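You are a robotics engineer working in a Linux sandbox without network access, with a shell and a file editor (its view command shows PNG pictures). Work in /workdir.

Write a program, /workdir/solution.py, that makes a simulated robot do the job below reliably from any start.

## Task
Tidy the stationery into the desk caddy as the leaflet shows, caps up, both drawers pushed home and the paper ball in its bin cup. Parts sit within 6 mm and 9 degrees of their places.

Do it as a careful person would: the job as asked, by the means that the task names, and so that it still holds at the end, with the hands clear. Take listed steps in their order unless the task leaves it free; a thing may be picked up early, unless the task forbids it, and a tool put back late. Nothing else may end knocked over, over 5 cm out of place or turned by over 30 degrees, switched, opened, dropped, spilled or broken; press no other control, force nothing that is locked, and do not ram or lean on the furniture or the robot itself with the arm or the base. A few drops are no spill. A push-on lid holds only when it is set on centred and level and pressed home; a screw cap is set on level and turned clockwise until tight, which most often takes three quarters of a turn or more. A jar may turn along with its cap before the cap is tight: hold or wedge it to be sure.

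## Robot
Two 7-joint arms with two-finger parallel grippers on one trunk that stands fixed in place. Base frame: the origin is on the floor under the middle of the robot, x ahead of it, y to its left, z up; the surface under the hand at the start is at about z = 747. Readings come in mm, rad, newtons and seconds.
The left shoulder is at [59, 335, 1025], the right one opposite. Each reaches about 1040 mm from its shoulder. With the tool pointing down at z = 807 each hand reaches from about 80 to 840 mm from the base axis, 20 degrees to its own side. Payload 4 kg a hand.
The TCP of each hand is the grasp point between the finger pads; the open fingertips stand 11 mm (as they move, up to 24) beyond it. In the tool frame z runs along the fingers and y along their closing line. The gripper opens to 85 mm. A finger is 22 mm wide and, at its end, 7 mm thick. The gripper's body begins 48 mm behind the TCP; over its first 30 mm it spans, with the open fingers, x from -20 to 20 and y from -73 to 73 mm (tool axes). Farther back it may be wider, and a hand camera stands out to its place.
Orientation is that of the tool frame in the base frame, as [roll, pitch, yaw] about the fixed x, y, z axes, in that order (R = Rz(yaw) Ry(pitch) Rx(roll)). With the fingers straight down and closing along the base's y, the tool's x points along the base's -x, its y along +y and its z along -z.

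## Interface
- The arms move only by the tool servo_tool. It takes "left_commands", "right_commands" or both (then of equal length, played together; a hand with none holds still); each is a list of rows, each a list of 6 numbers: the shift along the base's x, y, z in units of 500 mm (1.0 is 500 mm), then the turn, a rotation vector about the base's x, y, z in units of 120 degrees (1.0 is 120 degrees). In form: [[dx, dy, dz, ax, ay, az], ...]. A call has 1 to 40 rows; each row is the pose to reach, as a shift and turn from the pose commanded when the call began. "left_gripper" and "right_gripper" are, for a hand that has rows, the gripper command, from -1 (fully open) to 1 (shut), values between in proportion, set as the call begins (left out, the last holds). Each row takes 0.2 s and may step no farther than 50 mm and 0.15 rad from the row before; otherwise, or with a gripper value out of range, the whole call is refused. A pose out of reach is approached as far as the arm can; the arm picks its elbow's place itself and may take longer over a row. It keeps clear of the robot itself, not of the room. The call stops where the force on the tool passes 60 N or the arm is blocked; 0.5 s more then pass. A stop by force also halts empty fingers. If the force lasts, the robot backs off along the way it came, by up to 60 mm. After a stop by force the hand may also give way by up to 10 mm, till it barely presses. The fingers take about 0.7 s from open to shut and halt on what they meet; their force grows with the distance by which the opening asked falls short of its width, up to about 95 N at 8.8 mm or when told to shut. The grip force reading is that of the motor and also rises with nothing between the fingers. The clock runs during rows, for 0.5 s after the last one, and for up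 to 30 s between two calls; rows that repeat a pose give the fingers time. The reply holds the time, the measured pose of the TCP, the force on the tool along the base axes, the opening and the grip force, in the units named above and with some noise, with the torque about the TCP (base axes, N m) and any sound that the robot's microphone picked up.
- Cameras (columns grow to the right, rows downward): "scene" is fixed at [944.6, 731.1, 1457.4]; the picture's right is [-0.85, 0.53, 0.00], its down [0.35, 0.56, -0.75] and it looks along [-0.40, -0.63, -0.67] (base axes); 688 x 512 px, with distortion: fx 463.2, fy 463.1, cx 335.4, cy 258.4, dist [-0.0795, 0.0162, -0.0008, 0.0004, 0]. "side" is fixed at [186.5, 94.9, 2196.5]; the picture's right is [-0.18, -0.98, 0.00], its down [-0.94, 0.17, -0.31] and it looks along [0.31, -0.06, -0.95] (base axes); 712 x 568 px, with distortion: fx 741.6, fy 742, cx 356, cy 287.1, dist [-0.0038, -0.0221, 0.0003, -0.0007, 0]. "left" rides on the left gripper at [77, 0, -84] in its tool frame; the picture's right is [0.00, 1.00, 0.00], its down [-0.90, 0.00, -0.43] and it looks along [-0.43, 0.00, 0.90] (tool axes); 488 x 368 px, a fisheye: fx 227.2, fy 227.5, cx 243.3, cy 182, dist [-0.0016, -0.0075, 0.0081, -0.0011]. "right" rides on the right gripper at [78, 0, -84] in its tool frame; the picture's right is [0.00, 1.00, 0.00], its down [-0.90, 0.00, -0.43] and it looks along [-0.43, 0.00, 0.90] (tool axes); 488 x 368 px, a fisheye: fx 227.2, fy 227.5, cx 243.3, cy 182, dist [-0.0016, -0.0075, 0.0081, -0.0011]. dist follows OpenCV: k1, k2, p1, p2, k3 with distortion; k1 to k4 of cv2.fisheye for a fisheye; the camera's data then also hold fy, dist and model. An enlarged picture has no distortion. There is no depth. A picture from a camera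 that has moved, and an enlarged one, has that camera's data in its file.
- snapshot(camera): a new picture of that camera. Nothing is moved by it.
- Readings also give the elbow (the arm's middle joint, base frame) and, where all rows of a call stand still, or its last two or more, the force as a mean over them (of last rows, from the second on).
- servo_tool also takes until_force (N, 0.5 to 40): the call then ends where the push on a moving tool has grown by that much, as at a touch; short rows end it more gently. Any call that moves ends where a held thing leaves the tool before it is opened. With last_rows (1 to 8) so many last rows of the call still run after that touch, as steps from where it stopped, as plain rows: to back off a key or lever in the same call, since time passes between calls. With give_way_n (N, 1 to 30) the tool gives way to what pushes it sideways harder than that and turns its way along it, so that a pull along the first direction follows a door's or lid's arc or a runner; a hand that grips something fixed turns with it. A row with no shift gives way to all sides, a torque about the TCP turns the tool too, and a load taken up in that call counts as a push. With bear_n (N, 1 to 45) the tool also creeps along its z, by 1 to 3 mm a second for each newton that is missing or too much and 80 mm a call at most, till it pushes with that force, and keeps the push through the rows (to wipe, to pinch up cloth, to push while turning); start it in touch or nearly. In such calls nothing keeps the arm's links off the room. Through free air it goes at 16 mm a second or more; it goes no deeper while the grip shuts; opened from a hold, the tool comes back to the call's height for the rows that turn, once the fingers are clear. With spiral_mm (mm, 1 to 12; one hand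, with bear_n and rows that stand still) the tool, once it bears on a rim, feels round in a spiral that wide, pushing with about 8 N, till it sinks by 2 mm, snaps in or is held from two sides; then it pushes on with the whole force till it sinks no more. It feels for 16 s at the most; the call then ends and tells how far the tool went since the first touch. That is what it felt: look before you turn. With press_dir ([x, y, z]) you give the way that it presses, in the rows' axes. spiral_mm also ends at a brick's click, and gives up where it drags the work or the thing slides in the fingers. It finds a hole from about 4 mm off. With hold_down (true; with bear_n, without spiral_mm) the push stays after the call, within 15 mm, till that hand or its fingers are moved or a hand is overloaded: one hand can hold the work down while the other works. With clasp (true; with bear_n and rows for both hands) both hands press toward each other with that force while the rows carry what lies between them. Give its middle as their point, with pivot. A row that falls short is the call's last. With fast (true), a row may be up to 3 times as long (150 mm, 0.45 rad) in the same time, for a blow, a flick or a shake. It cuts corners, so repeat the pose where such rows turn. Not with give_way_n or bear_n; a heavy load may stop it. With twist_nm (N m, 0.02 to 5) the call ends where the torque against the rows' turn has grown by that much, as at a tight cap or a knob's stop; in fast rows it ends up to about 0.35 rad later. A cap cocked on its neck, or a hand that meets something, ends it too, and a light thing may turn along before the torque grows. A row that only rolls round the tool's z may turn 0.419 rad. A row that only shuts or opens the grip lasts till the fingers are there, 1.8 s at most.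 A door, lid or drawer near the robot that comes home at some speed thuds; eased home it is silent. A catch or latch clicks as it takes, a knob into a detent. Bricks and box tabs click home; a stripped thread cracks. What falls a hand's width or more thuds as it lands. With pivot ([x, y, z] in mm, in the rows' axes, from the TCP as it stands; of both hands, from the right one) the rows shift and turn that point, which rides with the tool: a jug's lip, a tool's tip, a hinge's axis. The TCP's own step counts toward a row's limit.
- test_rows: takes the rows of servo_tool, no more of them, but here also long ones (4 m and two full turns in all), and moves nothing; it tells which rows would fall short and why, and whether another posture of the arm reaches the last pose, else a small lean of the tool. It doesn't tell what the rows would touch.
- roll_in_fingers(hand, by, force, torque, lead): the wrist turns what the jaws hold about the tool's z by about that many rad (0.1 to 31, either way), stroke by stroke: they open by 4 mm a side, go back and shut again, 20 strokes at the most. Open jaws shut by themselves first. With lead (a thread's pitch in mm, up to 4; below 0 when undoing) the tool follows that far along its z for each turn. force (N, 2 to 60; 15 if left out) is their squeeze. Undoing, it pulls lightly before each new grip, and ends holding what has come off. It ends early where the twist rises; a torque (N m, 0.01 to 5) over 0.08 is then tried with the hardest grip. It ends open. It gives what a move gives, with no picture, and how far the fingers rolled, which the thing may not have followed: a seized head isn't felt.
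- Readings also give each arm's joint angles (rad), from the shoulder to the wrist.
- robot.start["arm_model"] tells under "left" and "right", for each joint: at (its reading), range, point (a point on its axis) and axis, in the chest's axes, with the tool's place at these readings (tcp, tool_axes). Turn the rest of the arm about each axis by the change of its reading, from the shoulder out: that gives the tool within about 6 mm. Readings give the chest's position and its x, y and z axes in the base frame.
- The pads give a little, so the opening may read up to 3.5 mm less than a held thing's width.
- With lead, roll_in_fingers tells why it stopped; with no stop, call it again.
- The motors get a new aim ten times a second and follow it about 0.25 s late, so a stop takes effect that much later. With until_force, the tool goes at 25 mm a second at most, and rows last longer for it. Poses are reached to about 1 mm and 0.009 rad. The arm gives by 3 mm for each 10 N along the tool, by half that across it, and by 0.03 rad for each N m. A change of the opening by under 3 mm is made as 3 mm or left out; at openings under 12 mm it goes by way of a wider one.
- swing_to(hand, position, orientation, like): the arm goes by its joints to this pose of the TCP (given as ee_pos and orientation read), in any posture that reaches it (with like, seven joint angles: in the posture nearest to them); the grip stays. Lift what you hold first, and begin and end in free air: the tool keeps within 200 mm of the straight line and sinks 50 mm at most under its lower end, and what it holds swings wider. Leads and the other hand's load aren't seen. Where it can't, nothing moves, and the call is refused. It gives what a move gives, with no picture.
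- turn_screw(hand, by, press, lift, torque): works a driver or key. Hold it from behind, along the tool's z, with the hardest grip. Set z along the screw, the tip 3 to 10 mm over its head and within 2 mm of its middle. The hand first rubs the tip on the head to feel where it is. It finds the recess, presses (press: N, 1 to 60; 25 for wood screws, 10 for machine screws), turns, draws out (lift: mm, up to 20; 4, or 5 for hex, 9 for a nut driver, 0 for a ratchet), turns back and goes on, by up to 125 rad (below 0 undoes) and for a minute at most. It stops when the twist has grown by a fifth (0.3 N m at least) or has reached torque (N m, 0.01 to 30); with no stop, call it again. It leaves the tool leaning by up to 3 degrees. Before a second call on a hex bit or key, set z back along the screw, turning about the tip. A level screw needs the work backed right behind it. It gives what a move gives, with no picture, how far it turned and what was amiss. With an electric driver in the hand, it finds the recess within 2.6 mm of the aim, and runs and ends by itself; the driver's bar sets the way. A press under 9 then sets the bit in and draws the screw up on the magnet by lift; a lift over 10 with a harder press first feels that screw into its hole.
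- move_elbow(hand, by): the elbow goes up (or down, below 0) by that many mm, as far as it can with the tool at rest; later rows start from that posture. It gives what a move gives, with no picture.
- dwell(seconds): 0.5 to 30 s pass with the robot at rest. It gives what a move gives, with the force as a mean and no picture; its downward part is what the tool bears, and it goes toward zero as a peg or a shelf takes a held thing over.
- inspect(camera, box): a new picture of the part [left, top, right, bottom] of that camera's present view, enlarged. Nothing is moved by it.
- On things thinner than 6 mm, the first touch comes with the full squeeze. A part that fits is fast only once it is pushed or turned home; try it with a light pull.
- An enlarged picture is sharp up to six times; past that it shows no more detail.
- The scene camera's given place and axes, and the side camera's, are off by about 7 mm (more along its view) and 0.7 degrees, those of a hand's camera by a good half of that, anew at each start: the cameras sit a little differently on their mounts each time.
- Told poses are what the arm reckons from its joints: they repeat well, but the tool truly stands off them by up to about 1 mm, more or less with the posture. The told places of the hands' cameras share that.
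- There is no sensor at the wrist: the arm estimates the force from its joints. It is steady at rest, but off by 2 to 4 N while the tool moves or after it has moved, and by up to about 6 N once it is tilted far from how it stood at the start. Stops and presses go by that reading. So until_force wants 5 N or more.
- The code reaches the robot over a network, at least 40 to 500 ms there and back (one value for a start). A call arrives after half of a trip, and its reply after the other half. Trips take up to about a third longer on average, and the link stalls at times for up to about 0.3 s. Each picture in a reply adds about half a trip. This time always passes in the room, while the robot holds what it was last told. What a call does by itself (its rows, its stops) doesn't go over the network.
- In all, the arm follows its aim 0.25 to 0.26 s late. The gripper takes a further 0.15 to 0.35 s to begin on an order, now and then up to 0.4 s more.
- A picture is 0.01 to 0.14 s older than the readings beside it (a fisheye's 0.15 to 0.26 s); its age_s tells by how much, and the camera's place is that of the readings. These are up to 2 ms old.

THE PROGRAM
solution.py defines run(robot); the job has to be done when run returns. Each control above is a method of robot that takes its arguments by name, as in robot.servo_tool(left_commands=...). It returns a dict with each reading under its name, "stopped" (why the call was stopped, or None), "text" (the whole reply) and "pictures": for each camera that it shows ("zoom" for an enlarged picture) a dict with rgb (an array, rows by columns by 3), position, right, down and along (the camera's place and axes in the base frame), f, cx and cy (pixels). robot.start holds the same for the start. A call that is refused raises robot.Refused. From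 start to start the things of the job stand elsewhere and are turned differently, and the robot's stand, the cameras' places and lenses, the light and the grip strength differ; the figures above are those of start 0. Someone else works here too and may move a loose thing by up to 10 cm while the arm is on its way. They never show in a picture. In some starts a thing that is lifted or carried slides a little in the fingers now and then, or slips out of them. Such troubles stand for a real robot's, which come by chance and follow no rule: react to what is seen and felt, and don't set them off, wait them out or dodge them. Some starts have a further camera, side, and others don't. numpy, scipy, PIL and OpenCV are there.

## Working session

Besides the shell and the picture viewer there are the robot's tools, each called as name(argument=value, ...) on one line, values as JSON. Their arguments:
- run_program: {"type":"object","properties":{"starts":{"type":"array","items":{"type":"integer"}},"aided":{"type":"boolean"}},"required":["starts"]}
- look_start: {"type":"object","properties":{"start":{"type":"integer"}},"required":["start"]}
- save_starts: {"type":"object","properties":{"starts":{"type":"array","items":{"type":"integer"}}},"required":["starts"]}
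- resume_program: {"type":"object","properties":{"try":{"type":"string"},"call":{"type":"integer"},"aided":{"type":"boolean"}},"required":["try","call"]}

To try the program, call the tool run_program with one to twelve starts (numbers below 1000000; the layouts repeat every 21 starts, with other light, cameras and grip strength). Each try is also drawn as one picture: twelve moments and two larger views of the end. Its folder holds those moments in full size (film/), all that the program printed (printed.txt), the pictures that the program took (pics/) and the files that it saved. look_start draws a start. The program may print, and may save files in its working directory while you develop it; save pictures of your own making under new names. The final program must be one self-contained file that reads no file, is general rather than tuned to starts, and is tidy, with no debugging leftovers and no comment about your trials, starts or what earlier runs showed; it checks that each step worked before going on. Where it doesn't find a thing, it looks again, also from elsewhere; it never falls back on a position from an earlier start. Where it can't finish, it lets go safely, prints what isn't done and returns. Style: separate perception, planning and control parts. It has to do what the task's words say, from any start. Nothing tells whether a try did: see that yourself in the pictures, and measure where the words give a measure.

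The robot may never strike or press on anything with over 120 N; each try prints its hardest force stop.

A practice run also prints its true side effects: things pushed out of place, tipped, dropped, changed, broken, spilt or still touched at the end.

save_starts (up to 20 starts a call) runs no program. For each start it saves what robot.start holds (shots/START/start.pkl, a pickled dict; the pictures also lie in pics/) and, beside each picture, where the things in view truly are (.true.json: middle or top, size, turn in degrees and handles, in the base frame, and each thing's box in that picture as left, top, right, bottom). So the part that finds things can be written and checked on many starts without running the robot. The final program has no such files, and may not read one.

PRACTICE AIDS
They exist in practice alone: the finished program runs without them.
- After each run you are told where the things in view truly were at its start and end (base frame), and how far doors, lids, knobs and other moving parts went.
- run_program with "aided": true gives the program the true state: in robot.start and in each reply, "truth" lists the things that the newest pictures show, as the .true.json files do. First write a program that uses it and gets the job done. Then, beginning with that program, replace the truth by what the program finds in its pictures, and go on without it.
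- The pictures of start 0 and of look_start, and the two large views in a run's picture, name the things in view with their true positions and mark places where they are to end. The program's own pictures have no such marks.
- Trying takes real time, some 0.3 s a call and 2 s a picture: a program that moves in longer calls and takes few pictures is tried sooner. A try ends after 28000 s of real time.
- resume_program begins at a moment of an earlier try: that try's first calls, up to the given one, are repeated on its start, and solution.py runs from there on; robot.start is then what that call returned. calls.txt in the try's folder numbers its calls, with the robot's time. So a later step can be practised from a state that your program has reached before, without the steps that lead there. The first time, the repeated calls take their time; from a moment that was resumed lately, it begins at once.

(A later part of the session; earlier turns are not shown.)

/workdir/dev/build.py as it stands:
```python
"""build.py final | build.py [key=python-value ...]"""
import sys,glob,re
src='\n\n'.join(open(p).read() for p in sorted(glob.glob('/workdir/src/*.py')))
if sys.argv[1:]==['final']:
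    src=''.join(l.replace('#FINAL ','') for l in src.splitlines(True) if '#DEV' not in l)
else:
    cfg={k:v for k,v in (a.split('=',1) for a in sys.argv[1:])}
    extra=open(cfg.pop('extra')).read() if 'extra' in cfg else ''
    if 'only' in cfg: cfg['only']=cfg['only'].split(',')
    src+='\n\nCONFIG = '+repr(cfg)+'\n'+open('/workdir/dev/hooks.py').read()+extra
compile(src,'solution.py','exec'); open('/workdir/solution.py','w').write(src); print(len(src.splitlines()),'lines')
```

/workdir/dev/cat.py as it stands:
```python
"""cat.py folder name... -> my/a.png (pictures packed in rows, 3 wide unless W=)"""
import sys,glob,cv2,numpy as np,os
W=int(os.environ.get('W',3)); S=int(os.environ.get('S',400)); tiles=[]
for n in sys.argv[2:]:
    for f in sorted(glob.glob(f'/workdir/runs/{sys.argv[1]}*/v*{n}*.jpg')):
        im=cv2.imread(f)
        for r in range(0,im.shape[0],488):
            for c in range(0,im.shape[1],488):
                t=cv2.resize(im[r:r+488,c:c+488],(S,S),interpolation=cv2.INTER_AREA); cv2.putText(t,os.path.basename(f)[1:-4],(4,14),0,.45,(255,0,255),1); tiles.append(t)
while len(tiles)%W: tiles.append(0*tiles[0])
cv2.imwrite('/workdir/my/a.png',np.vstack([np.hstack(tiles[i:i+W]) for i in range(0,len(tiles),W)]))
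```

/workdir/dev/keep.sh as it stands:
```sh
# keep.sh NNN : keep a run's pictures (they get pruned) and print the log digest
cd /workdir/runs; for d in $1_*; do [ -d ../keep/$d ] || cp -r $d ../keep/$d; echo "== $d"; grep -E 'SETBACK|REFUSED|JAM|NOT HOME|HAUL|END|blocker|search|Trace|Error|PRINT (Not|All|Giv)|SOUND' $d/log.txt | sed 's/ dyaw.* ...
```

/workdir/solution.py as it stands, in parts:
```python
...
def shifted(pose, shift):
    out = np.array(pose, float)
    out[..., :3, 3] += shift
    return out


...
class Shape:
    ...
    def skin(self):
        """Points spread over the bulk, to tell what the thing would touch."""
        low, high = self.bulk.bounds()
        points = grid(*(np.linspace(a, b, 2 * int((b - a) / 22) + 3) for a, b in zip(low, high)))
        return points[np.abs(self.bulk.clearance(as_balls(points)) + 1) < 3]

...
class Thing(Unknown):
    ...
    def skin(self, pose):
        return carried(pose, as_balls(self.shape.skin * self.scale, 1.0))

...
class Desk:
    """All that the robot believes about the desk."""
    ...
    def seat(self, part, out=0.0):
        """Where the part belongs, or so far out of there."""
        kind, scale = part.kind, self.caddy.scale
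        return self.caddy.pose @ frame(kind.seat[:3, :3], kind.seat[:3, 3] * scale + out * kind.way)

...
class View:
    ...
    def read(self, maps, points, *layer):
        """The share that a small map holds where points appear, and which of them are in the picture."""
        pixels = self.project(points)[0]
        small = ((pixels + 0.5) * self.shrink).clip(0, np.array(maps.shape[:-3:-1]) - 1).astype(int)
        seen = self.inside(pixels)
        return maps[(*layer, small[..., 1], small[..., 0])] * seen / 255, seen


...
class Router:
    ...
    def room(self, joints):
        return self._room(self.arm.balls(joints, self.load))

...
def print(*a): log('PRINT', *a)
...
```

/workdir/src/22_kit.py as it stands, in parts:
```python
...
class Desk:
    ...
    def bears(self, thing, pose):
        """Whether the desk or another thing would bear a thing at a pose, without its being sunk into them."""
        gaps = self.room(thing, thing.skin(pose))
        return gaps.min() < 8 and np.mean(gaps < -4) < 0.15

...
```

```bash
cd /workdir && cat src/30_fit.py
```

```text
# ======================================================================================
# Perception
# ======================================================================================

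# Hue (degrees), saturation and brightness of each colour against the desk's white, with soft limits.
COLOURS = {"green": ((112, 160), (0.33, 1), (0.15, 9)), "teal": ((162, 208), (0.35, 1), (0.15, 9)),
           "blue": ((220, 255), (0.33, 1), (0.15, 9)), "pink": ((-48, 0), (0.22, 0.55), (0.3, 9)),
           "red": ((-22, 15), (0.42, 1), (0.15, 9)), "red hinge": ((-22, 15), (0.42, 1), (0.3, 9)),
           "orange": ((10, 36), (0.5, 1), (0.3, 9)), "yellow": ((41, 70), (0.38, 1), (0.25, 9)),
           "beige": ((24, 62), (0.13, 0.38), (0.3, 9)), "dark": (None, (-1, 0.33), (-1, 0.58)),
           "pale": (None, (-1, 0.16), (0.55, 9)), "grey": (None, (-1, 0.18), (0.36, 9)),
           "paper": (None, (-1, 0.2), (0.45, 9)),
           "band": (None, (-1, 0.36), (-1, 0.48)), "steel": (None, (-1, 0.42), (-1, 0.6))}


def within(values, limits, softness):
    return np.clip(np.minimum(values - limits[0], limits[1] - values) / softness + 0.5, 0, 1)


def told_pose(reading, side):
    return frame(Rotation.from_euler("xyz", reading[side + "_orientation"]).as_matrix(), reading[side + "_ee_pos"])


def camera_pose(picture):
    axes = np.array([picture[axis] for axis in ("right", "down", "along")]).T
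    return frame(Rotation.from_matrix(axes).as_matrix(), picture["position"])


class Camera(Unknown):
    """A hand camera: its pose is the error of its mount, in the tool's axes."""

    def __init__(self, side):
        super().__init__()
        self.side = side
        self.white = np.full(3, 128, np.float32)
        self.error = Unknown()    # of the arm that carries it, in its present posture


class View:
    """An enlarged picture of a hand camera. The mount's error and the arm's correct its told pose."""

    def __init__(self, picture, tool, camera, balls, distance):
        self.image = cv2.GaussianBlur(picture["rgb"].astype(np.float32), (0, 0), 0.7)
        self.size = np.array(self.image.shape[1::-1])
        self.focal, self.centre = picture["f"], np.array([picture["cx"], picture["cy"]])
        self.told = camera_pose(picture)
        self.tool, self.camera, self.balls = tool, camera, balls
        self.error = camera.error
        grey = self.image.mean(-1)
        self.grain = max(0.15, 1.5 * np.median(np.abs(grey[:, 2:] - grey[:, :-2])))
        self.shrink = min(1.0, 1.1 * distance / self.focal)
        self._likeness = {}

    @property
    def pose(self):
        axes = self.tool[:3, :3]
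        pose = frame(axes @ self.camera.pose[:3, :3] @ axes.T @ self.told[:3, :3],
                     self.told[:3, 3] + axes @ self.camera.pose[:3, 3])
        return frame(self.error.pose[:3, :3] @ pose[:3, :3], pose[:3, 3] + self.error.pose[:3, 3])

    @property
    def eye(self):
        return self.pose[:3, 3]

    def project(self, points):
        """Pixels and depths of points (..., 3)."""
        pose = self.pose
        local = (points - pose[:3, 3]) @ pose[:3, :3]
        depth = np.maximum(local[..., 2], 1e-3)
        return self.centre + self.focal * local[..., :2] / depth[..., None], depth

    def rays(self, pixels):
        return unit(np.c_[(pixels - self.centre) / self.focal, np.ones(len(pixels))]) @ self.pose[:3, :3].T

    def inside(self, pixels, border=3):
        u, v = pixels[..., 0], pixels[..., 1]
        return (u > border) & (v > border) & (u < self.size[0] - 1 - border) & (v < self.size[1] - 1 - border)

    def sample(self, pixels):
        """The picture's colours at pixels (n, m, 2)."""
        return cv2.remap(self.image, pixels.astype(np.float32), None, cv2.INTER_LINEAR, borderMode=cv2.BORDER_REPLICATE)

    def shows(self, points, solids):
        """Which points lie in the picture with neither the robot nor one of the solids before them."""
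        seen = self.inside(self.project(points)[0])
        seen[seen] = ~balls_hide(self.balls, points[seen], self.eye)
        seen[seen] = ~solids.hides(points[seen], self.eye)
        return seen

    @cached_property
    def small(self):
        """The picture at about a pixel to the millimetre, with the desk's white as 1."""
        small = cv2.resize(self.image, None, fx=self.shrink, fy=self.shrink, interpolation=cv2.INTER_AREA)
        small /= self.camera.white
        return small / np.clip(np.percentile(small.mean(-1), 75), 0.75, 1.4)

    @cached_property
    def slopes(self):
        """How clearly an edge runs through each small pixel, and the direction of its normal."""
        level = np.log(self.small + 0.15)
        dx, dy = cv2.Sobel(level, -1, 1, 0) / 8, cv2.Sobel(level, -1, 0, 1) / 8
        xx, yy, xy = np.mean(dx * dx, -1), np.mean(dy * dy, -1), np.mean(dx * dy, -1)
        steep = np.sqrt(xx + yy)
        steep -= cv2.blur(cv2.erode(steep, np.ones((7, 7))), (5, 5))
        return np.clip((steep - 1.5 * np.median(steep)) / 0.022, 0, 1), 0.5 * np.arctan2(2 * xy, xx - yy)

    @cached_property
    def edges(self):
        """For each of eight directions of a normal, how near an edge lies to each small pixel (0 to 255)."""
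        clear, normal = self.slopes
        maps = []
        for direction in np.arange(8) * np.pi / 8:
            along = cv2.blur(clear * np.clip(np.cos(2 * (normal - direction)), 0, 1) ** 2, (3, 3))
            spread = cv2.GaussianBlur(cv2.dilate(along, np.ones((3, 3))), (0, 0), 1.6)
            maps.append(np.clip(400 * (spread - 0.5 * cv2.blur(spread, (17, 17))), 0, 255).astype(np.uint8))
        return np.array(maps)

    def tint(self):
        """How much bluer each small pixel is than its surroundings; white paper stands out so from the desk."""
        small = cv2.blur(self.small, (3, 3)) + 0.02
        blue = np.clip(128 + 400 * np.log(small[..., 2] / small[..., :2].mean(-1)), 0, 255).astype(np.uint8)
        return (cv2.dilate(cv2.medianBlur(blue, 9), np.ones((5, 5))) - cv2.medianBlur(blue, 71).astype(float)) / 400

    def likeness(self, colour):
        """How like that colour each small pixel is (0 to 255)."""
        if colour not in self._likeness:
            hue, saturation, value = cv2.split(cv2.cvtColor(self.small, cv2.COLOR_RGB2HSV))
            hues, saturations, values = COLOURS[colour]
            like = within(saturation, saturations, 0.08) * within(value, values, 0.14)
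            if hues:
                like *= within((hue - np.mean(hues) + 180) % 360 - 180 + np.mean(hues), hues, 10)
            if colour == "paper":
                creased = within(cv2.blur(self.slopes[0], (7, 7)), (0.2, 9), 0.3)
                like *= np.minimum(0.8 * within(self.tint(), (0.022, 0.25), 0.024) + 0.45 * creased, 1)
            self._likeness[colour] = (255 * like).astype(np.uint8)
        return self._likeness[colour]

    def read(self, maps, points, *layer):
        """The share that a small map holds where points appear, and which of them are in the picture."""
        pixels = self.project(points)[0]
        small = ((pixels + 0.5) * self.shrink).clip(0, np.array(maps.shape[:-3:-1]) - 1).astype(int)
        seen = self.inside(pixels)
        return maps[(*layer, small[..., 1], small[..., 0])] * seen / 255, seen


def balls_hide(balls, points, eye):
    """Which points have one of the balls (x, y, z, radius) between themselves and the eye."""
    balls = balls[np.linalg.norm(balls[:, :3] - eye, axis=1) > balls[:, 3] + 12]
    way, centres = points - eye, balls[:, :3] - eye
    length = np.linalg.norm(way, axis=1, keepdims=True)
    ahead = way / length @ centres.T
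    at = np.clip(ahead, 0, length)
    return (np.sum(centres ** 2, 1) - 2 * at * ahead + at ** 2 < (balls[:, 3] + 1.0) ** 2).any(1)


def outline(edges, eye):
    """Where edge points show from an eye (..., 1, 3) in their own frame, and how much each counts."""
    points, along, first, second, radius = edges[:, :3], edges[:, 3:6], edges[:, 6:9], edges[:, 9:12], edges[:, 12:]
    distance = np.linalg.norm(eye - points, axis=-1, keepdims=True)
    sight = (eye - points) / distance
    a, b = np.sum(first * sight, -1, keepdims=True), np.sum(second * sight, -1, keepdims=True)
    all_round, crease = ~first.any(-1, keepdims=True), a * b > 0
    out = np.where(crease, first + second, np.abs(b) * first + np.abs(a) * second)
    out = unit(np.where(all_round, unit(np.cross(along, sight)) + radius / distance * sight, out))
    weight = np.where(crease, np.clip(1 - radius / 1.2, 0, 1), 1.0) * (all_round | (np.maximum(a, b) > 0.12))
    return points + radius * out, weight[..., 0] * (np.abs(np.sum(along * sight, -1)) < 0.96)


class Match:
    """The picture's edges found beside a thing's edge points in one view, up to `reach` pixels off."""

    PEAKS = 3

    def __init__(self, thing, view, others, reach):
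        self.thing, self.view = thing, view
        points, weight = outline(thing.shape.edges, apply(inverse(thing.pose), [view.eye]) / thing.scale)
        world = apply(thing.pose, points * thing.scale)
        lifted = world + 0.8 * unit(view.eye - world)
        keep = weight > 0
        keep[keep] = view.shows(lifted[keep], others + thing.screen(-0.9))
        self.points, self.weight = points[keep], weight[keep]
        self.pixels, depth = view.project(world[keep])
        self.fineness = view.focal / depth
        ahead = world[keep] + thing.shape.edges[keep, 3:6] @ thing.pose[:3, :3].T
        tangent = unit(view.project(ahead)[0] - self.pixels)
        self.normal = tangent[:, ::-1] * [1, -1]
        self.offsets, self.strength = np.zeros((2, len(depth), self.PEAKS))
        if len(depth):
            self._search(tangent, int(np.ceil(reach)) + 2)

    def _search(self, tangent, reach):
        line = self.pixels[:, None] + np.arange(-reach - 1, reach + 2)[:, None] * self.normal[:, None]
        profile = sum(self.view.sample(line + side * tangent[:, None]) for side in (-3, -1, 1, 3)) / 4
        slope = np.sqrt(np.mean((profile[:, 2:] - profile[:, :-2]) ** 2, -1))
        before, here, after = slope[:, :-2], slope[:, 1:-1], slope[:, 2:]
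        ground = ndimage.minimum_filter1d(slope, 9)[:, 1:-1]
        height = np.where((here > before) & (here >= after), here - 0.5 * ground, 0)
        place = np.arange(1 - reach, reach) + 0.5 * (after - before) / np.maximum(2 * here - before - after, 1e-6)
        level = height ** 2 / (height ** 2 + (2.5 * self.view.grain + 1) ** 2)
        level *= (height / np.maximum(height.max(1, keepdims=True), 1e-6)) ** 0.3
        best = np.argsort(-level * np.exp(-0.7 * (place / reach).clip(-1, 1) ** 2), 1)[:, :self.PEAKS]
        self.strength = np.take_along_axis(level, best, 1)
        self.offsets = np.take_along_axis(place, best, 1) * (self.strength > 0)

    def pull(self, width):
        """World points, how far in pixels each should move along its normal, and with what weight."""
        world = apply(self.thing.pose, self.points * self.thing.scale)
        moved = np.sum((self.view.project(world)[0] - self.pixels) * self.normal, 1)
        miss = self.offsets - moved[:, None]
        belief = self.strength * np.exp(-0.5 * (miss / width) ** 2)
        total = belief.sum(1)
        return world, np.sum(belief * miss, 1) / (total + 1e-9), self.weight * total / (total + 0.25)

    def effects(self, world):
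        """For each unknown, how many pixels the points move along their normals as it changes."""
        view, pose = self.view, self.view.pose
        local = (world - pose[:3, 3]) @ pose[:3, :3]
        inward = -np.sum(self.normal * local[:, :2], 1) / local[:, 2]
        gradient = np.c_[self.normal, inward] @ pose[:3, :3].T * (view.focal / local[:, 2:])
        lever = world - self.thing.pose[:3, 3]
        spin, none = np.cross(world - pose[:3, 3], gradient), np.zeros(len(world))
        yield self.thing, np.c_[gradient, np.cross(lever, gradient), np.sum(lever * gradient, 1)]
        yield view.error, -np.c_[gradient, spin, none]
        yield view.camera, -np.c_[gradient @ view.tool[:3, :3], spin @ view.tool[:3, :3], none]

    def support(self):
        """The weight of the edge points that lie on an edge of the picture, and of all of them."""
        width = np.maximum(1.0, self.thing.shape.slack * self.fineness)[:, None]
        near = self.strength * np.exp(-0.5 * (self.offsets / width) ** 2)
        return np.array([np.sum(self.weight * near.max(1, initial=0)), self.weight.sum()])


def doubt(shift=0.0, tilt=0.0, scale=0.0, axes=np.eye(3)):
    """Likely changes of an unknown: mm along and degrees about the given axes, and a share of its size."""
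    matrix = np.zeros((7, 7))
    matrix[:3, :3], matrix[3:6, 3:6], matrix[6, 6] = axes * shift, axes * np.radians(tilt), scale
    return matrix[:, matrix.any(0)]


def fresh_errors(views, shift=0.4, tilt=0.04):
    """Forgets what fits have made of the arm's error in each view, and gives the doubts about it."""
    for view in views:
        view.error.pose = np.eye(4)
    return {view.error: doubt(shift, tilt) for view in views}


def matches(things, views, others, reach):
    """Each thing matched in each view that shows it, with how many pixels an edge may be off."""
    for thing in things:
        blockers = sum((other.solids(1.0) for other in things if other is not thing), others)
        for view in views:
            fineness = view.focal / max(view.project(thing.middle)[1], 60)
            width = max(0.7, fineness * max(0.5 * reach, thing.shape.slack / 2))
            match = Match(thing, view, blockers, min(2.5 * width, 60))
            if len(match.points) > 3:
                yield match, width


def fit(things, views, doubts, others, reaches=(4, 2, 1, 0.5)):
    """Moves the unknowns in `doubts` until the things' edges lie on those in the views.

    Edges are sought within each of `reaches` (mm) in turn; `others` are the solids that may hide them.
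    """
    columns, count = {}, 0
    for unknown, likely in doubts.items():
        columns[unknown] = slice(count, count + likely.shape[1])
        count += likely.shape[1]
    change = np.zeros(count)
    for reach in reaches:
        found = list(matches(things, views, others, reach))
        for _ in range(4):
            normal, target = np.eye(count), -change
            for match, width in found:
                world, miss, weight = match.pull(width)
                rows = np.zeros((len(world), count))
                for unknown, block in match.effects(world):
                    if unknown in doubts:
                        rows[:, columns[unknown]] = block @ doubts[unknown]
                weight = weight / (0.5 + width ** 2 + (0.4 * match.fineness) ** 2)
                normal += rows.T @ (rows * weight[:, None])
                target = target + rows.T @ (weight * miss)
            step = np.linalg.solve(normal, target)
            change += step
            for unknown, likely in doubts.items():
                move = likely @ step[columns[unknown]]
                unknown.pose, unknown.scale = nudged(unknown.pose, move[:6]), unknown.scale * (1 + move[6])


def support(thing, views, others):
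    """The share of a thing's edges that the views bear out."""
    found, sought = sum((match.support() for match, _ in matches([thing], views, others, 1.2)), np.array([0.0, 4.0]))
    return found / sought


def grade(thing, views, others):
    """How well the views bear out both the edges and the colours of a thing (0 to 1)."""
    points = apply(thing.pose, thing.shape.patches[:, :3] * thing.scale)
    normals = thing.shape.patches[:, 3:] @ thing.pose[:3, :3].T
    tally = {colour: np.zeros(2) for colour in thing.shape.colours}
    for view in views:
        seen = np.sum(normals * unit(view.eye - points), 1) > 0.25
        seen[seen] = view.shows((points + 0.6 * normals)[seen], others + thing.screen(-0.3))
        for colour in tally:
            like, _ = view.read(view.likeness(colour), points[seen & (thing.shape.colours == colour)])
            tally[colour] += like.sum(), len(like)
    like, count = np.array(list(tally.values())).T
    trust = count / (count + 2) / np.where(count < 0.3 * count.max(), 2, 1)
    colours = np.sum(trust * like / np.maximum(count, 1)) / max(trust.sum(), 0.3)
    return support(thing, views, others) * (0.3 + 0.7 * colours)


def fit_mounts(caddy, views, others):
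    """Fits the caddy and the cameras' mounts to the views, from several heights; gives the support of the poorer views."""
    doubts = {caddy: doubt(10, (0.3, 0.3, 2), 0.03)} | {view.camera: doubt(3, 0.45) for view in views}

    def state():
        return [(unknown.pose, unknown.scale) for unknown in doubts]

    def restore(values):
        for unknown, (pose, scale) in zip(doubts, values):
            unknown.pose, unknown.scale = pose, scale

    first, ranked = state(), []
    for lift in (0, -7, 7, -14, 14):
        restore(first)
        caddy.pose = shifted(caddy.pose, lift * EZ)
        fit([caddy], views, doubts | fresh_errors(views, 2, 0.3), others, (14, 8, 5, 3, 1.5))
        fit([caddy], views, doubts | fresh_errors(views), others, (8, 5, 3, 1.5, 0.8, 0.5))
        ranked.append((np.mean(sorted(support(caddy, [view], others) for view in views)[:4]), state()))
    score, best = best_first(ranked)[0]
    restore(best)
    return score
```

```bash
cd /workdir && python3 dev/build.py save=1 && OMP_NUM_THREADS=1 python3 -c "
exec(open('solution.py').read())
d=Desk(); d.caddy.known=True; d.level=0
for p in d.parts:
    print(p.kind.name, d.bears(p,d.seat(p)), d.bears(p,shifted(d.seat(p),[20,20,0])), d.room(p,p.skin(d.seat(p))).min().round(1))
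"
```

```text
2893 lines
```

```bash
cd /workdir && cat log.txt; rm log.txt
```

```text
   0      0 PRINT grey drawer True True -0.0
   0      0 PRINT black drawer True True -0.0
   0      0 PRINT staple box True True 0.0
   0      0 PRINT tape True True 0.0
   0      0 PRINT punch True True -0.0
   0      0 PRINT memo block True True -0.0
   0      0 PRINT paste stick True True -0.4
   0      0 PRINT correction fluid True True -0.6
   0      0 PRINT stapler True True 0.0
   0      0 PRINT paper ball True True 3.5
   0      0 PRINT orange marker True True -0.0
   0      0 PRINT green marker True True -0.0
```

run_program(starts=[84,85], aided=true)

```text
start 84: the program ran to its end; ended at 2649 s after 1932 calls; force stops 0; side effects: none; picture: runs/027_start84/film.png
truly, at the start (base frame, mm): desk caddy middle [715.0, -39.0, 794.0], turned -82.0 degrees; pocket punch middle [471.0, 182.0, 764.0], turned -16.0 degrees; pocket stapler middle [440.0, 316.0, 761.0], turned 23.0 degrees; memo block middle [831.0, 6.0, 782.0], turned -30.0 degrees; paste stick middle [737.0, -209.0, 793.0], turned -130.0 degrees; correction fluid middle [587.0, 103.0, 782.0], turned -170.0 degrees; board marker middle [554.0, -330.0, 756.0], turned -68.0 degrees; board marker middle [591.0, -395.0, 756.0], turned 109.0 degrees; sticky tape middle [514.0, 67.0, 755.0], turned 173.0 degrees; staple box middle [640.0, 423.0, 757.0], turned -152.0 degrees; clip drawer middle [684.0, 238.0, 764.0], turned 42.0 degrees; clip drawer middle [519.0, -55.0, 764.0], turned -141.0 degrees; paper ball middle [671.0, -244.0, 763.0], turned -83.0 degrees; desk caddy leaflet middle [850.0, 360.0, 884.0], turned -79.0 degrees
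truly, at the end (base frame, mm): desk caddy middle [732.0, -52.0, 794.0], turned -55.0 degrees; pocket punch middle [714.0, 52.0, 801.0], turned -168.0 degrees; pocket stapler middle [675.0, 45.0, 798.0], turned -168.0 degrees; memo block middle [754.0, -4.0, 788.0], turned -55.0 degrees; paste stick middle [785.0, -49.0, 798.0], turned -157.0 degrees; correction fluid middle [634.0, 16.0, 788.0], turned 73.0 degrees; board marker middle [714.0, -101.0, 814.0], turned -74.0 degrees; board marker middle [749.0, -76.0, 814.0], turned -118.0 degrees; sticky tape middle [677.0, -9.0, 797.0], turned 104.0 degrees; staple box middle [708.0, -54.0, 799.0], turned -55.0 degrees; clip drawer middle [670.0, -11.0, 769.0], turned -55.0 degrees; clip drawer middle [702.0, -58.0, 769.0], turned -55.0 degrees; paper ball middle [784.0, -127.0, 767.0], turned -50.0 degrees
truly, parts that move: end desk cable flap turns from 0 (shut) to 95 (open) degrees: 9.4 at the start, 9.4 to 9.4 on the way, 9.4 at the end

start 85: the program ran to its end; ended at 1563 s after 1013 calls; force stops 0; side effects: none; picture: runs/027_start85/film.png
truly, at the start (base frame, mm): desk caddy middle [663.0, -70.0, 806.0], turned -89.0 degrees; pocket punch middle [674.0, 168.0, 774.0], turned 106.0 degrees; pocket stapler middle [562.0, 412.0, 771.0], turned -72.0 degrees; memo block middle [726.0, -388.0, 794.0], turned -2.0 degrees; paste stick middle [470.0, -203.0, 805.0], turned -156.0 degrees; correction fluid middle [577.0, 238.0, 793.0], turned 6.0 degrees; board marker middle [626.0, -331.0, 766.0], turned -93.0 degrees; board marker middle [607.0, -429.0, 766.0], turned 90.0 degrees; sticky tape middle [547.0, 122.0, 764.0], turned 3.0 degrees; staple box middle [751.0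, 308.0, 766.0], turned 38.0 degrees; clip drawer middle [400.0, 43.0, 774.0], turned -179.0 degrees; clip drawer middle [793.0, -85.0, 774.0], turned 1.0 degrees; paper ball middle [559.0, -262.0, 773.0], turned -76.0 degrees
truly, at the end (base frame, mm): desk caddy middle [663.0, -71.0, 806.0], turned -88.0 degrees; pocket punch middle [708.0, 32.0, 814.0], turned 139.0 degrees; pocket stapler middle [669.0, 48.0, 811.0], turned 139.0 degrees; memo block middle [710.0, -41.0, 800.0], turned 91.0 degrees; paste stick middle [712.0, -99.0, 811.0], turned -48.0 degrees; correction fluid middle [616.0, 46.0, 799.0], turned -78.0 degrees; board marker middle [617.0, -104.0, 827.0], turned -77.0 degrees; board marker middle [663.0, -102.0, 827.0], turned -152.0 degrees; sticky tape middle [639.0, 0.0, 810.0], turned -8.0 degrees; staple box middle [641.0, -59.0, 812.0], turned -88.0 degrees; clip drawer middle [631.0, 2.0, 780.0], turned -88.0 degrees; clip drawer middle [633.0, -60.0, 780.0], turned -88.0 degrees; paper ball middle [665.0, -175.0, 777.0], turned -49.0 degrees
truly, parts that move: end desk cable flap turns from 0 (shut) to 95 (open) degrees: -0 at the start, -0 to -0 on the way, -0 at the end
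```

```bash
cd /workdir && sh dev/keep.sh 027 60
```

```text
== 027_start84
 184    343 JAM  -0.4 
 197    355 JAM  -0.1 
 210    368 JAM  0.1 
 223    379 JAM  -0.4 
 236    392 JAM  0.1 
 264    420 JAM  -0.1 
 277    431 JAM  -0.0 
 296    448 JAM  -0.7 
 309    461 JAM  -0.9 
 337    487 JAM  -0.9 
 350    499 JAM  -0.3 
 363    511 JAM  -1.0 
 376    523 JAM  -0.4 
 389    535 JAM  -0.7 
 417    561 JAM  -0.6 
 430    573 JAM  -0.8 
 443    584 JAM  -1.0 
 456    595 JAM  -0.2 
 470    609 JAM  -1.0 
 498    634 JAM  -0.7 
 511    644 JAM  -0.9 
 524    655 JAM  -0.7 
 538    668 JAM  -1.2 
 552    679 JAM  -1.0 
 580    705 JAM  -0.9 
 593    715 JAM  -1.1 
 606    725 JAM  -0.9 
 619    736 JAM  -1.1 
 632    746 JAM  -0.9 
 660    770 JAM  -1.1 
 673    780 JAM  -1.1 
 686    790 JAM  -0.8 
 699    801 JAM  -1.2 
 712    811 JAM  -0.9 
 740    838 JAM  -1.1 
 753    851 JAM  -1.9 
 766    862 JAM  -1.3 
 779    872 JAM  -1.5 
 792    883 JAM  -1.3 
 820    908 JAM  -0.5 
 833    919 JAM  -1.5 
 846    929 JAM  -1.0 
 859    939 JAM  -1.8 
 872    950 JAM  -1.7 
 874    954 SETBACK grey drawer the grey drawer won't come to its place | err [-14.65   0.86  -0.03]
1168   1405 blocker memo block | err [-30.06   5.03  -0.24]
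1187   1446 search  memo block [((0.78), ([861.,   3., 784.]), 0)] 
1237   1553 REFUSED it found no way there; nothing moved right [439.9099115825248, 146.43271083562792, 839.9436779927934] [ 0.6   0.77  0.    1.82  1.
1328   1685 HAUL caddy [-57.39 -20.96   0.    -0.     0.    39.79] | err [ 0.08  0.01 -1.45]
1356   1735 HAULED caddy [10.23  3.23 -0.23 -0.08 -0.11 -4.78] | err [ 0.43 -0.29 -1.59]
1571   2086 REFUSED it found no way there; nothing moved right [546.4897392268599, 316.0678907933401, 873.1745065527307] [ 0.78  0.94 -0.18  1.35 -1.2
1930   2649 PRINT All parts are in the caddy.
1930   2649 END 399 MB rt 2677 cpu 253
== 027_start85
1013   1563 PRINT All parts are in the caddy.
1013   1563 END 396 MB rt 1374 cpu 128
```

```bash
cd /workdir && sed -n '1,400p' keep/027_start84/log.txt | awk '$1<=215' | grep -v swing | cut -c1-220 | tail -75; ls keep/027_start84/v01[4-9]* keep/027_start84/v02[0-1]*
```

```text
  44     75 caddy  [(0.71), (0.31), (0.58)] 
  83    160 calibrated caddy 0.72 747.6 [([ 4.31, -1.46, -1.45,  0.4 ,  0.03,  0.22]), ([-3.39, -4.14,  2.25, -0.11, -0.2 ,  0.02])] | err [-0.24  0.27 -0.6 ] dyaw 0 tilt 0 s 0.9568/0.960 foot 747.0
  83    160 tiles punch 0.86 | err [1.2  0.83 1.07] dyaw -0 tilt 0
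  83    160 tiles stapler 0.44 | err [ 0.9   0.64 -0.74] dyaw -0 tilt 0
  83    160 tiles memo block 0.93 | err [ 0.94  1.03 -0.24] dyaw -0 tilt 0
  83    160 tiles staple box 0.68 | err [-0.07  0.81 -0.88] dyaw -179 tilt 0
  83    160 tiles paste stick 0.79 | err [-0.89  0.81 -2.  ] dyaw 131 tilt 0
  83    160 tiles green marker 0.3 | err [-14.22  -5.85  -1.4 ] dyaw -0 tilt 90
  83    160 tiles orange marker 0.27 | err [15.48  7.01 -0.91] dyaw -180 tilt 90
  83    160 tiles black drawer 0.49 | err [ 0.87  0.32 -0.92] dyaw 0 tilt 0
  83    160 tiles tape 0.62 | err [ 0.39  0.37 -1.48] dyaw -175 tilt 0
  83    160 tiles grey drawer 0.61 | err [ 0.4   1.27 -0.77] dyaw -0 tilt 0
  83    160 tiles correction fluid 0.61 | err [ 0.91  0.38 -1.44] dyaw 171 tilt 0
  83    160 tiles paper ball 0.66 | err [-1.77  0.2  -0.01] dyaw 75 tilt 0
  91    203 examine stapler False [(0.61), (0.47), (0.47), (0.35), (0.34), (0.29)] 0 | err [-0.4   0.21 -0.82] dyaw 0 tilt 0
 101    225 examine green marker False [(0.71), (0.49), (0.4), (0.27), (0.24), (0.18)] 90 | err [ 0.93 -0.43 -1.1 ] dyaw -180 tilt 90
 103    225 examine orange marker False [(0.79), (0.45), (0.29), (0.24), (0.21), (0.18)] 90 | err [-0.34  1.58 -1.35] dyaw -180 tilt 90
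 104    228    line  l 1 [ 0.01  0.2  10.18] [ 523.6 -280.3  911.6] F [-0.9, 0.9, 2.2] w 85.1 0.1  
 113    245 examine black drawer False [(0.63), (0.54), (0.53), (0.47), (0.36), (0.32)] 0 | err [ 0.87  1.48 -1.75] dyaw 0 tilt 0
 122    264 examine correction fluid False [(0.72)] 0 | err [0.95 1.07 0.24] dyaw 172 tilt 0
 127    272 examine paper ball False [(0.58)] 0 | err [-0.72  1.59 -1.73] dyaw 74 tilt 0
 127    272 CHECKPOINT grey drawer rt 213 cpu 56
 135    284 examine grey drawer False [(0.7), (0.64), (0.61), (0.6), (0.43), (0.41)] 0 | err [ 0.31 -0.35 -0.14] dyaw -0 tilt 0
 136    284 glance caddy 0.72 2.7 0.3 | err [-0.24  0.27 -0.6 ] dyaw 0 tilt 0 s 0.9568/0.960 foot 747.0
 137    284 glance black drawer 0.63 1.6 0.7 | err [ 0.87  1.48 -1.75] dyaw 0 tilt 0
 138    284 glance tape 0.82 1.0 0.0 | err [ 0.39  0.37 -1.48] dyaw -175 tilt 0
 139    284 glance punch 0.64 2.6 0.3 | err [1.2  0.83 1.07] dyaw -0 tilt 0
 140    284 glance memo block 0.79 2.3 0.1 | err [ 0.94  1.03 -0.24] dyaw -0 tilt 0
 141    284 glance correction fluid 0.6 0.9 0.0 | err [0.95 1.07 0.24] dyaw 172 tilt 0
 142    284 glance paper ball 0.59 0.6 0.0 | err [-0.72  1.59 -1.73] dyaw 74 tilt 0
 142    284 plan grey drawer 1.3 l0/w52@[699. 221. 777.] > l0/w52@[616.  17. 782.]out40 rt 228
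 143    290    line  l 1 [0. 0. 0.] [660.9 294.3 909.3] F [-1.3, 1.3, 0.9] w 62.4 0.1 61.9 
 144    290    line  r 1 [-0.47  0.12  9.92] [635.6 123.7 867.6] F [1.4, -3.1, -2.3] w 85.1 0.1  
 149    300 glance grey drawer 0.76 1.2 0.3 | err [ 0.31 -0.35 -0.14] dyaw -0 tilt 0
 150    304    line  l 14 [ -0.5    0.83 -55.74] [698.7 221.5 775.5] F [-0.5, 0.9, 0.2] w 62.4 0.0  
 151    305    line  l 1 [0. 0. 0.] [698.8 221.6 775.8] F [-0.6, 0.7, -0.3] w 53.1 18.5 49.9 
 152    307    line  l 5 [ 0.06  0.13 45.19] [698.6 221.8 821.6] F [-0.4, 1.1, -1.0] w 53.1 18.3  
 154    308 held grey drawer 0.59 [-0.61  0.29 -1.27 -0.31 -0.31 -0.63] False | err [-1.08  0.72 -1.59] dyaw 0 tilt 0
 154    308 plan grey drawer 0.7 l0/w52@[615.  16. 784.]out40 rt 241
 158    320    line  l 12 [  0.08   0.23 -59.88] [551.8   8.  783. ] F [-1.1, 1.4, 0.3] w 53.1 19.1  
 166    328 held grey drawer 0.67 [-0.01 -0.42  2.   -0.38 -0.31 -0.01] 0.59 | err [ 0.57  0.63 -0.96] dyaw 0 tilt 1
 167    331    line  l 1 [-0.47 -1.31 -1.68] [551.3   6.1 782.3] F [-0.8, -0.9, 0.6] w 53.1 18.8  
 172    332 held grey drawer 0.66 [-0.18  0.32 -0.7   0.07 -0.04 -0.11] 0.59 | err [-0.21  0.93 -0.55] dyaw -0 tilt 0
 172    332 miss  14.3 [-63.9   -8.87  -0.    -0.01   0.04  -0.11] 
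 173    336    line  l 3 [11.11  1.5   0.56] [562.6   8.  782.2] F [-0.8, 1.1, 0.7] w 53.1 18.5  
 178    337 held grey drawer 0.67 [-0.09 -0.42  0.25 -0.11 -0.24  0.03] 0.58 | err [-0.05  1.41 -0.38] dyaw -0 tilt 0
 178    337 miss  3.0 [-52.73  -7.06   0.09  -0.1   -0.31  -0.08] 
 179    342    line  l 7 [10.17  1.41  0.03] [572.4   9.2 782.6] F [-0.4, 2.5, 0.5] w 53.1 18.6  
 184    343 held grey drawer 0.67 [ 0.46  0.47 -0.32  0.    0.1   0.2 ] 0.57 | err [ 0.25  1.03 -1.29] dyaw -0 tilt 0
 184    343 miss  -0.4 [-49.42  -6.79  -0.2   -0.05  -0.22   1.66] 
 184    343 JAM  -0.4 
 185    347    line  l 2 [-5.67  1.64  0.67] [566.6  10.7 782.9] F [-2.5, 2.1, -0.8] w 53.1 18.5  
 186    348    line  l 1 [2.08 0.25 0.06] [568.7  11.1 782.9] F [-2.8, 0.0, -1.1] w 53.1 18.6  
 191    349 held grey drawer 0.66 [-0.18 -0.2   0.28 -0.13  0.06 -0.06] 0.59 | err [ 0.42  1.15 -0.83] dyaw -0 tilt 1
 191    349 miss  3.8 [-53.65  -6.71   0.46   0.13   0.13   0.18] 
 192    354    line  l 8 [10.42  2.58 -0.45] [578.9  13.6 783.2] F [-2.7, 1.3, 0.3] w 53.1 18.5  
 197    355 held grey drawer 0.67 [-0.32 -0.23 -0.2   0.17 -0.02  0.05] 0.57 | err [ 0.32  1.32 -0.71] dyaw -0 tilt 1
 197    355 miss  -0.1 [-49.79  -6.25   0.24   0.26   0.03   1.51] 
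 197    355 JAM  -0.1 
 198    359    line  l 2 [-5.6   2.72  0.46] [574.   16.4 782.7] F [-1.1, 2.4, 0.5] w 53.1 18.6  
 199    360    line  l 1 [1.86 0.14 0.16] [576.5  16.1 783.9] F [-0.4, 3.2, -0.3] w 53.1 18.3  
 204    361 held grey drawer 0.65 [-0.46  0.21 -0.26 -0.07  0.03 -0.03] 0.58 | err [ 0.53  1.53 -1.26] dyaw -0 tilt 1
 204    361 miss  2.8 [-52.84  -4.81   0.91   0.17   0.04   0.41] 
 205    366    line  l 7 [10.36  1.66 -0.21] [586.4  17.5 783.5] F [-2.9, 1.1, 1.0] w 53.1 18.1  
 210    368 held grey drawer 0.67 [ 0.26 -0.04  0.22 -0.01  0.11  0.07] 0.57 | err [ 0.75  1.6  -0.44] dyaw 0 tilt 0
 210    368 miss  0.1 [-50.02  -7.67   1.08  -0.28   0.15   1.53] 
 210    368 JAM  0.1 
 211    371    line  l 2 [-5.13  5.27 -0.67] [581.2  23.7 783.2] F [-0.5, 0.5, 1.5] w 53.1 18.2  
 212    372    line  l 1 [ 1.98 -0.07 -0.18] [583.   23.6 783.1] F [-1.1, 2.4, 0.4] w 53.1 18.6  
keep/027_start84/v0140_glance.jpg
keep/027_start84/v0141_glance.jpg
keep/027_start84/v0142_glance.jpg
keep/027_start84/v0149_glance.jpg
keep/027_start84/v0154_held.jpg
keep/027_start84/v0166_held.jpg
keep/027_start84/v0172_held.jpg
keep/027_start84/v0178_held.jpg
keep/027_start84/v0184_held.jpg
keep/027_start84/v0191_held.jpg
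keep/027_start84/v0197_held.jpg
keep/027_start84/v0204_held.jpg
keep/027_start84/v0210_held.jpg
keep/027_start84/v0217_held.jpg
```

```bash
cd /workdir && W=4 S=420 python3 dev/cat.py 027_start84 0178 0184 0432 ; ls keep/027_start84/v04[2-4]*; awk '$1>215 && $1<=900' keep/027_start84/log.txt | grep -E "miss|JAM" | cut -c1-120 | head -40
```

```text
keep/027_start84/v0424_held.jpg
keep/027_start84/v0430_held.jpg
keep/027_start84/v0437_held.jpg
keep/027_start84/v0443_held.jpg
 217    373 miss  3.2 [-53.37  -2.23   0.45  -0.16   0.27  -0.1 ] 
 223    379 miss  -0.4 [-49.74  -2.5   -0.18   0.24  -0.21   1.2 ] 
 223    379 JAM  -0.4 
 230    386 miss  3.0 [-53.25  -0.35   1.05   0.18   0.01   0.72] 
 236    392 miss  0.1 [-50.38  -3.69   0.78  -0.28  -0.05   1.73] 
 236    392 JAM  0.1 
 252    409 miss  13.3 [-63.49   1.31  -0.5    0.18   0.08   0.  ] 
 258    414 miss  2.2 [-52.4    1.36  -0.16   0.18  -0.07  -0.01] 
 264    420 miss  -0.1 [-50.14  -0.44  -0.11   0.24  -0.12   1.37] 
 264    420 JAM  -0.1 
 271    426 miss  3.8 [-53.92   2.39  -0.45  -0.09  -0.07   0.17] 
 277    431 miss  -0.0 [-50.29   0.84  -0.4   -0.01   0.09   1.9 ] 
 277    431 JAM  -0.0 
 284    437 miss  3.8 [-54.02   2.63   0.79  -0.01   0.15   0.12] 
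 290    442 miss  2.9 [-53.03   3.     0.52  -0.1    0.08   0.08] 
 296    448 miss  -0.7 [-49.33   3.98   0.36  -0.18  -0.04   0.2 ] 
 296    448 JAM  -0.7 
 303    454 miss  3.3 [-53.4    3.9    0.19   0.42  -0.11   0.44] 
 309    461 miss  -0.9 [-49.18   4.08   0.21   0.45   0.05  -0.55] 
 309    461 JAM  -0.9 
 325    477 miss  14.1 [-64.07   5.4    0.1    0.1    0.37  -0.12] 
 331    481 miss  4.1 [-54.14   3.92   0.42  -0.22  -0.13  -0.11] 
 337    487 miss  -0.9 [-49.19   4.22  -0.18   0.03   0.21  -0.78] 
 337    487 JAM  -0.9 
 344    493 miss  3.9 [-53.97   4.41   0.47  -0.02  -0.04   0.58] 
 350    499 miss  -0.3 [-49.69   4.69   0.47   0.03   0.24   0.5 ] 
 350    499 JAM  -0.3 
 357    504 miss  1.0 [-51.06   4.15  -0.14   0.08  -0.51  -0.48] 
 363    511 miss  -1.0 [-49.07   4.54  -0.07  -0.08  -0.07  -0.1 ] 
 363    511 JAM  -1.0 
 370    517 miss  3.6 [-53.72   4.05  -0.32   0.15   0.22   0.33] 
 376    523 miss  -0.4 [-49.61   4.27   0.67   0.1   -0.01   0.01] 
 376    523 JAM  -0.4 
 383    529 miss  3.2 [-53.26   3.92   0.05   0.14  -0.18   0.18] 
 389    535 miss  -0.7 [-49.34   4.51  -0.06  -0.07  -0.35  -0.27] 
 389    535 JAM  -0.7 
 405    551 miss  14.5 [-64.48   5.44  -0.25   0.09   0.1   -0.2 ] 
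 411    555 miss  3.9 [-53.88   5.06  -0.05   0.09   0.07  -0.14] 
 417    561 miss  -0.6 [-49.44   4.24   0.39   0.04   0.09  -0.4 ] 
 417    561 JAM  -0.6 
```

View /workdir/my/a.png

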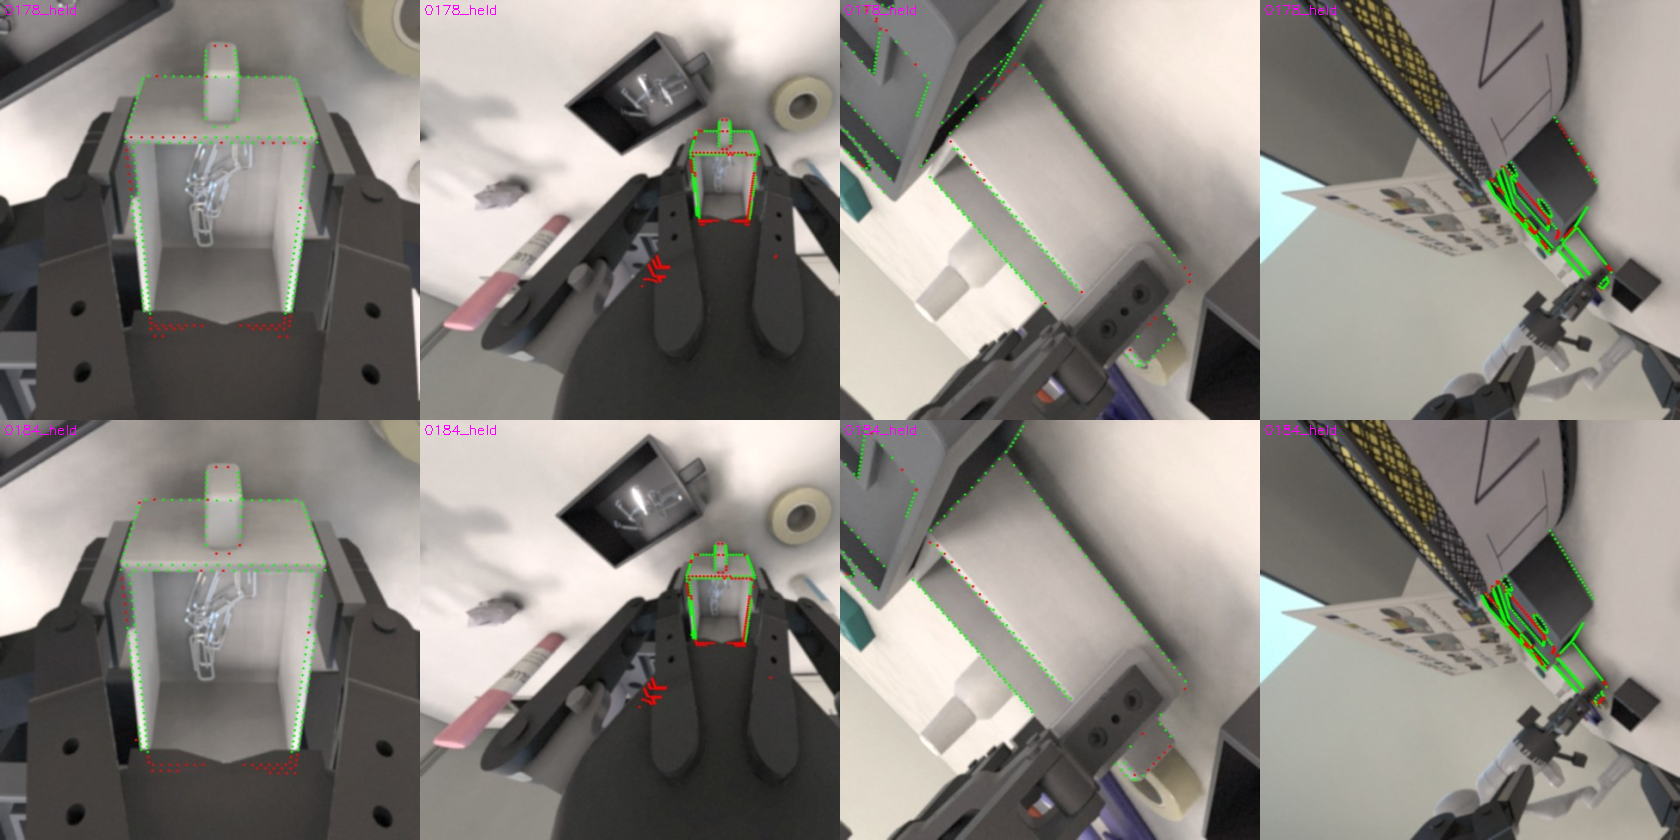

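```bash
cd /workdir && for d in keep/02[1-7]*; do awk -v d=$(basename $d) '/CHECKPOINT/{p=$4" "$5} /JAM/{j[p]++} END{printf "%s:",d; for(k in j) printf " %s=%d",k,j[k]; print ""}' $d/log.txt; done; grep -n "def unlike" -B22 -A40 src/46_route.py; du -sh keep runs; df -h /workdir | tail -1
```

```text
024_start68: staple box=1
024_start71:
025_start70:
025_start72:
025_start73:
025_start75: paper ball=1
025_start78:
025_start80:
026_start73:
026_start77:
026_start81:
026_start82:
026_start88:
026_start99: paper ball=2
027_start84: grey drawer=44
027_start85:
66-                for a, b in zip(path, path[1:]):
67-                    if not known[a, b] and not free(nodes[a], nodes[b]):
68-                        lengths[a, b] = lengths[b, a] = np.inf
69-                        break
70-                    known[a, b] = known[b, a] = True
71-                else:
72-                    return list(nodes[path[1:]])
73-        return None
74-
75-
76-SIGHT = turn(EY, np.radians(-6)) @ EZ     # the middle of what a hand camera sees past its fingers
77-
78-
79-def viewpoints(arm, centre, distances):
80-    """Tool poses (eyes, rolls, 4, 4) from which the arm's camera looks at a point, and those eyes."""
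81-    azimuth, elevation, distance = grid(np.radians(np.arange(0, 360, 15)), np.radians((15, 28, 42, 57, 72, 85)), distances).T
82-    axes = turn(EZ, azimuth) @ turn(EY, -np.pi / 2 - elevation)
83-    eyes = centre - distance[:, None] * axes[:, :, 2]
84-    axes = axes[:, None] @ turn(EZ, np.radians(np.arange(0, 360, 45))) @ aligning(SIGHT, EZ)
85-    return frame(axes, eyes[:, None] - axes @ arm.camera[:3, 3]), eyes
86-
87-
88:def unlike(views, centre):
89-    """A wish for sights (unit vectors from a point to an eye) that differ from those of earlier views."""
90-    earlier = np.reshape([unit(view.eye - centre) for view in views], (-1, 3))
91-    return lambda sights: 3 * np.clip(1 - np.arccos(np.abs(sights @ earlier.T).clip(0, 1)) / 1.1, 0, 1).max(1, initial=0)
92-
93-
94-def along_axis(axis, elevation):
95-    """A wish for sights from either end of a level axis, that many degrees above it."""
96-    level = unit(axis * (1, 1, 0))
97-    best = np.cos(np.radians(elevation)) * np.array([level, -level]) + np.sin(np.radians(elevation)) * EZ
98-    return lambda sights: 5 * (1 - np.max(sights @ best.T, 1))
99-
100-
101-def from_above(wish):
102-    return lambda sights: wish(sights) / 2 + 6 * (1 - sights[:, 2])
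103-
104-
105-def across_grip(tool, own_sight):
106-    """A wish for the sights that tell most beside the holding hand's own: low, and along the line of the pads."""
107-    return lambda sights: along_axis(tool[:3, 1], 30)(sights) / 2 + 2 * (sights @ unit(own_sight)) ** 2
2.8G	keep
4.7G	runs
/dev/vda        252G   13G   69G  16% /
```

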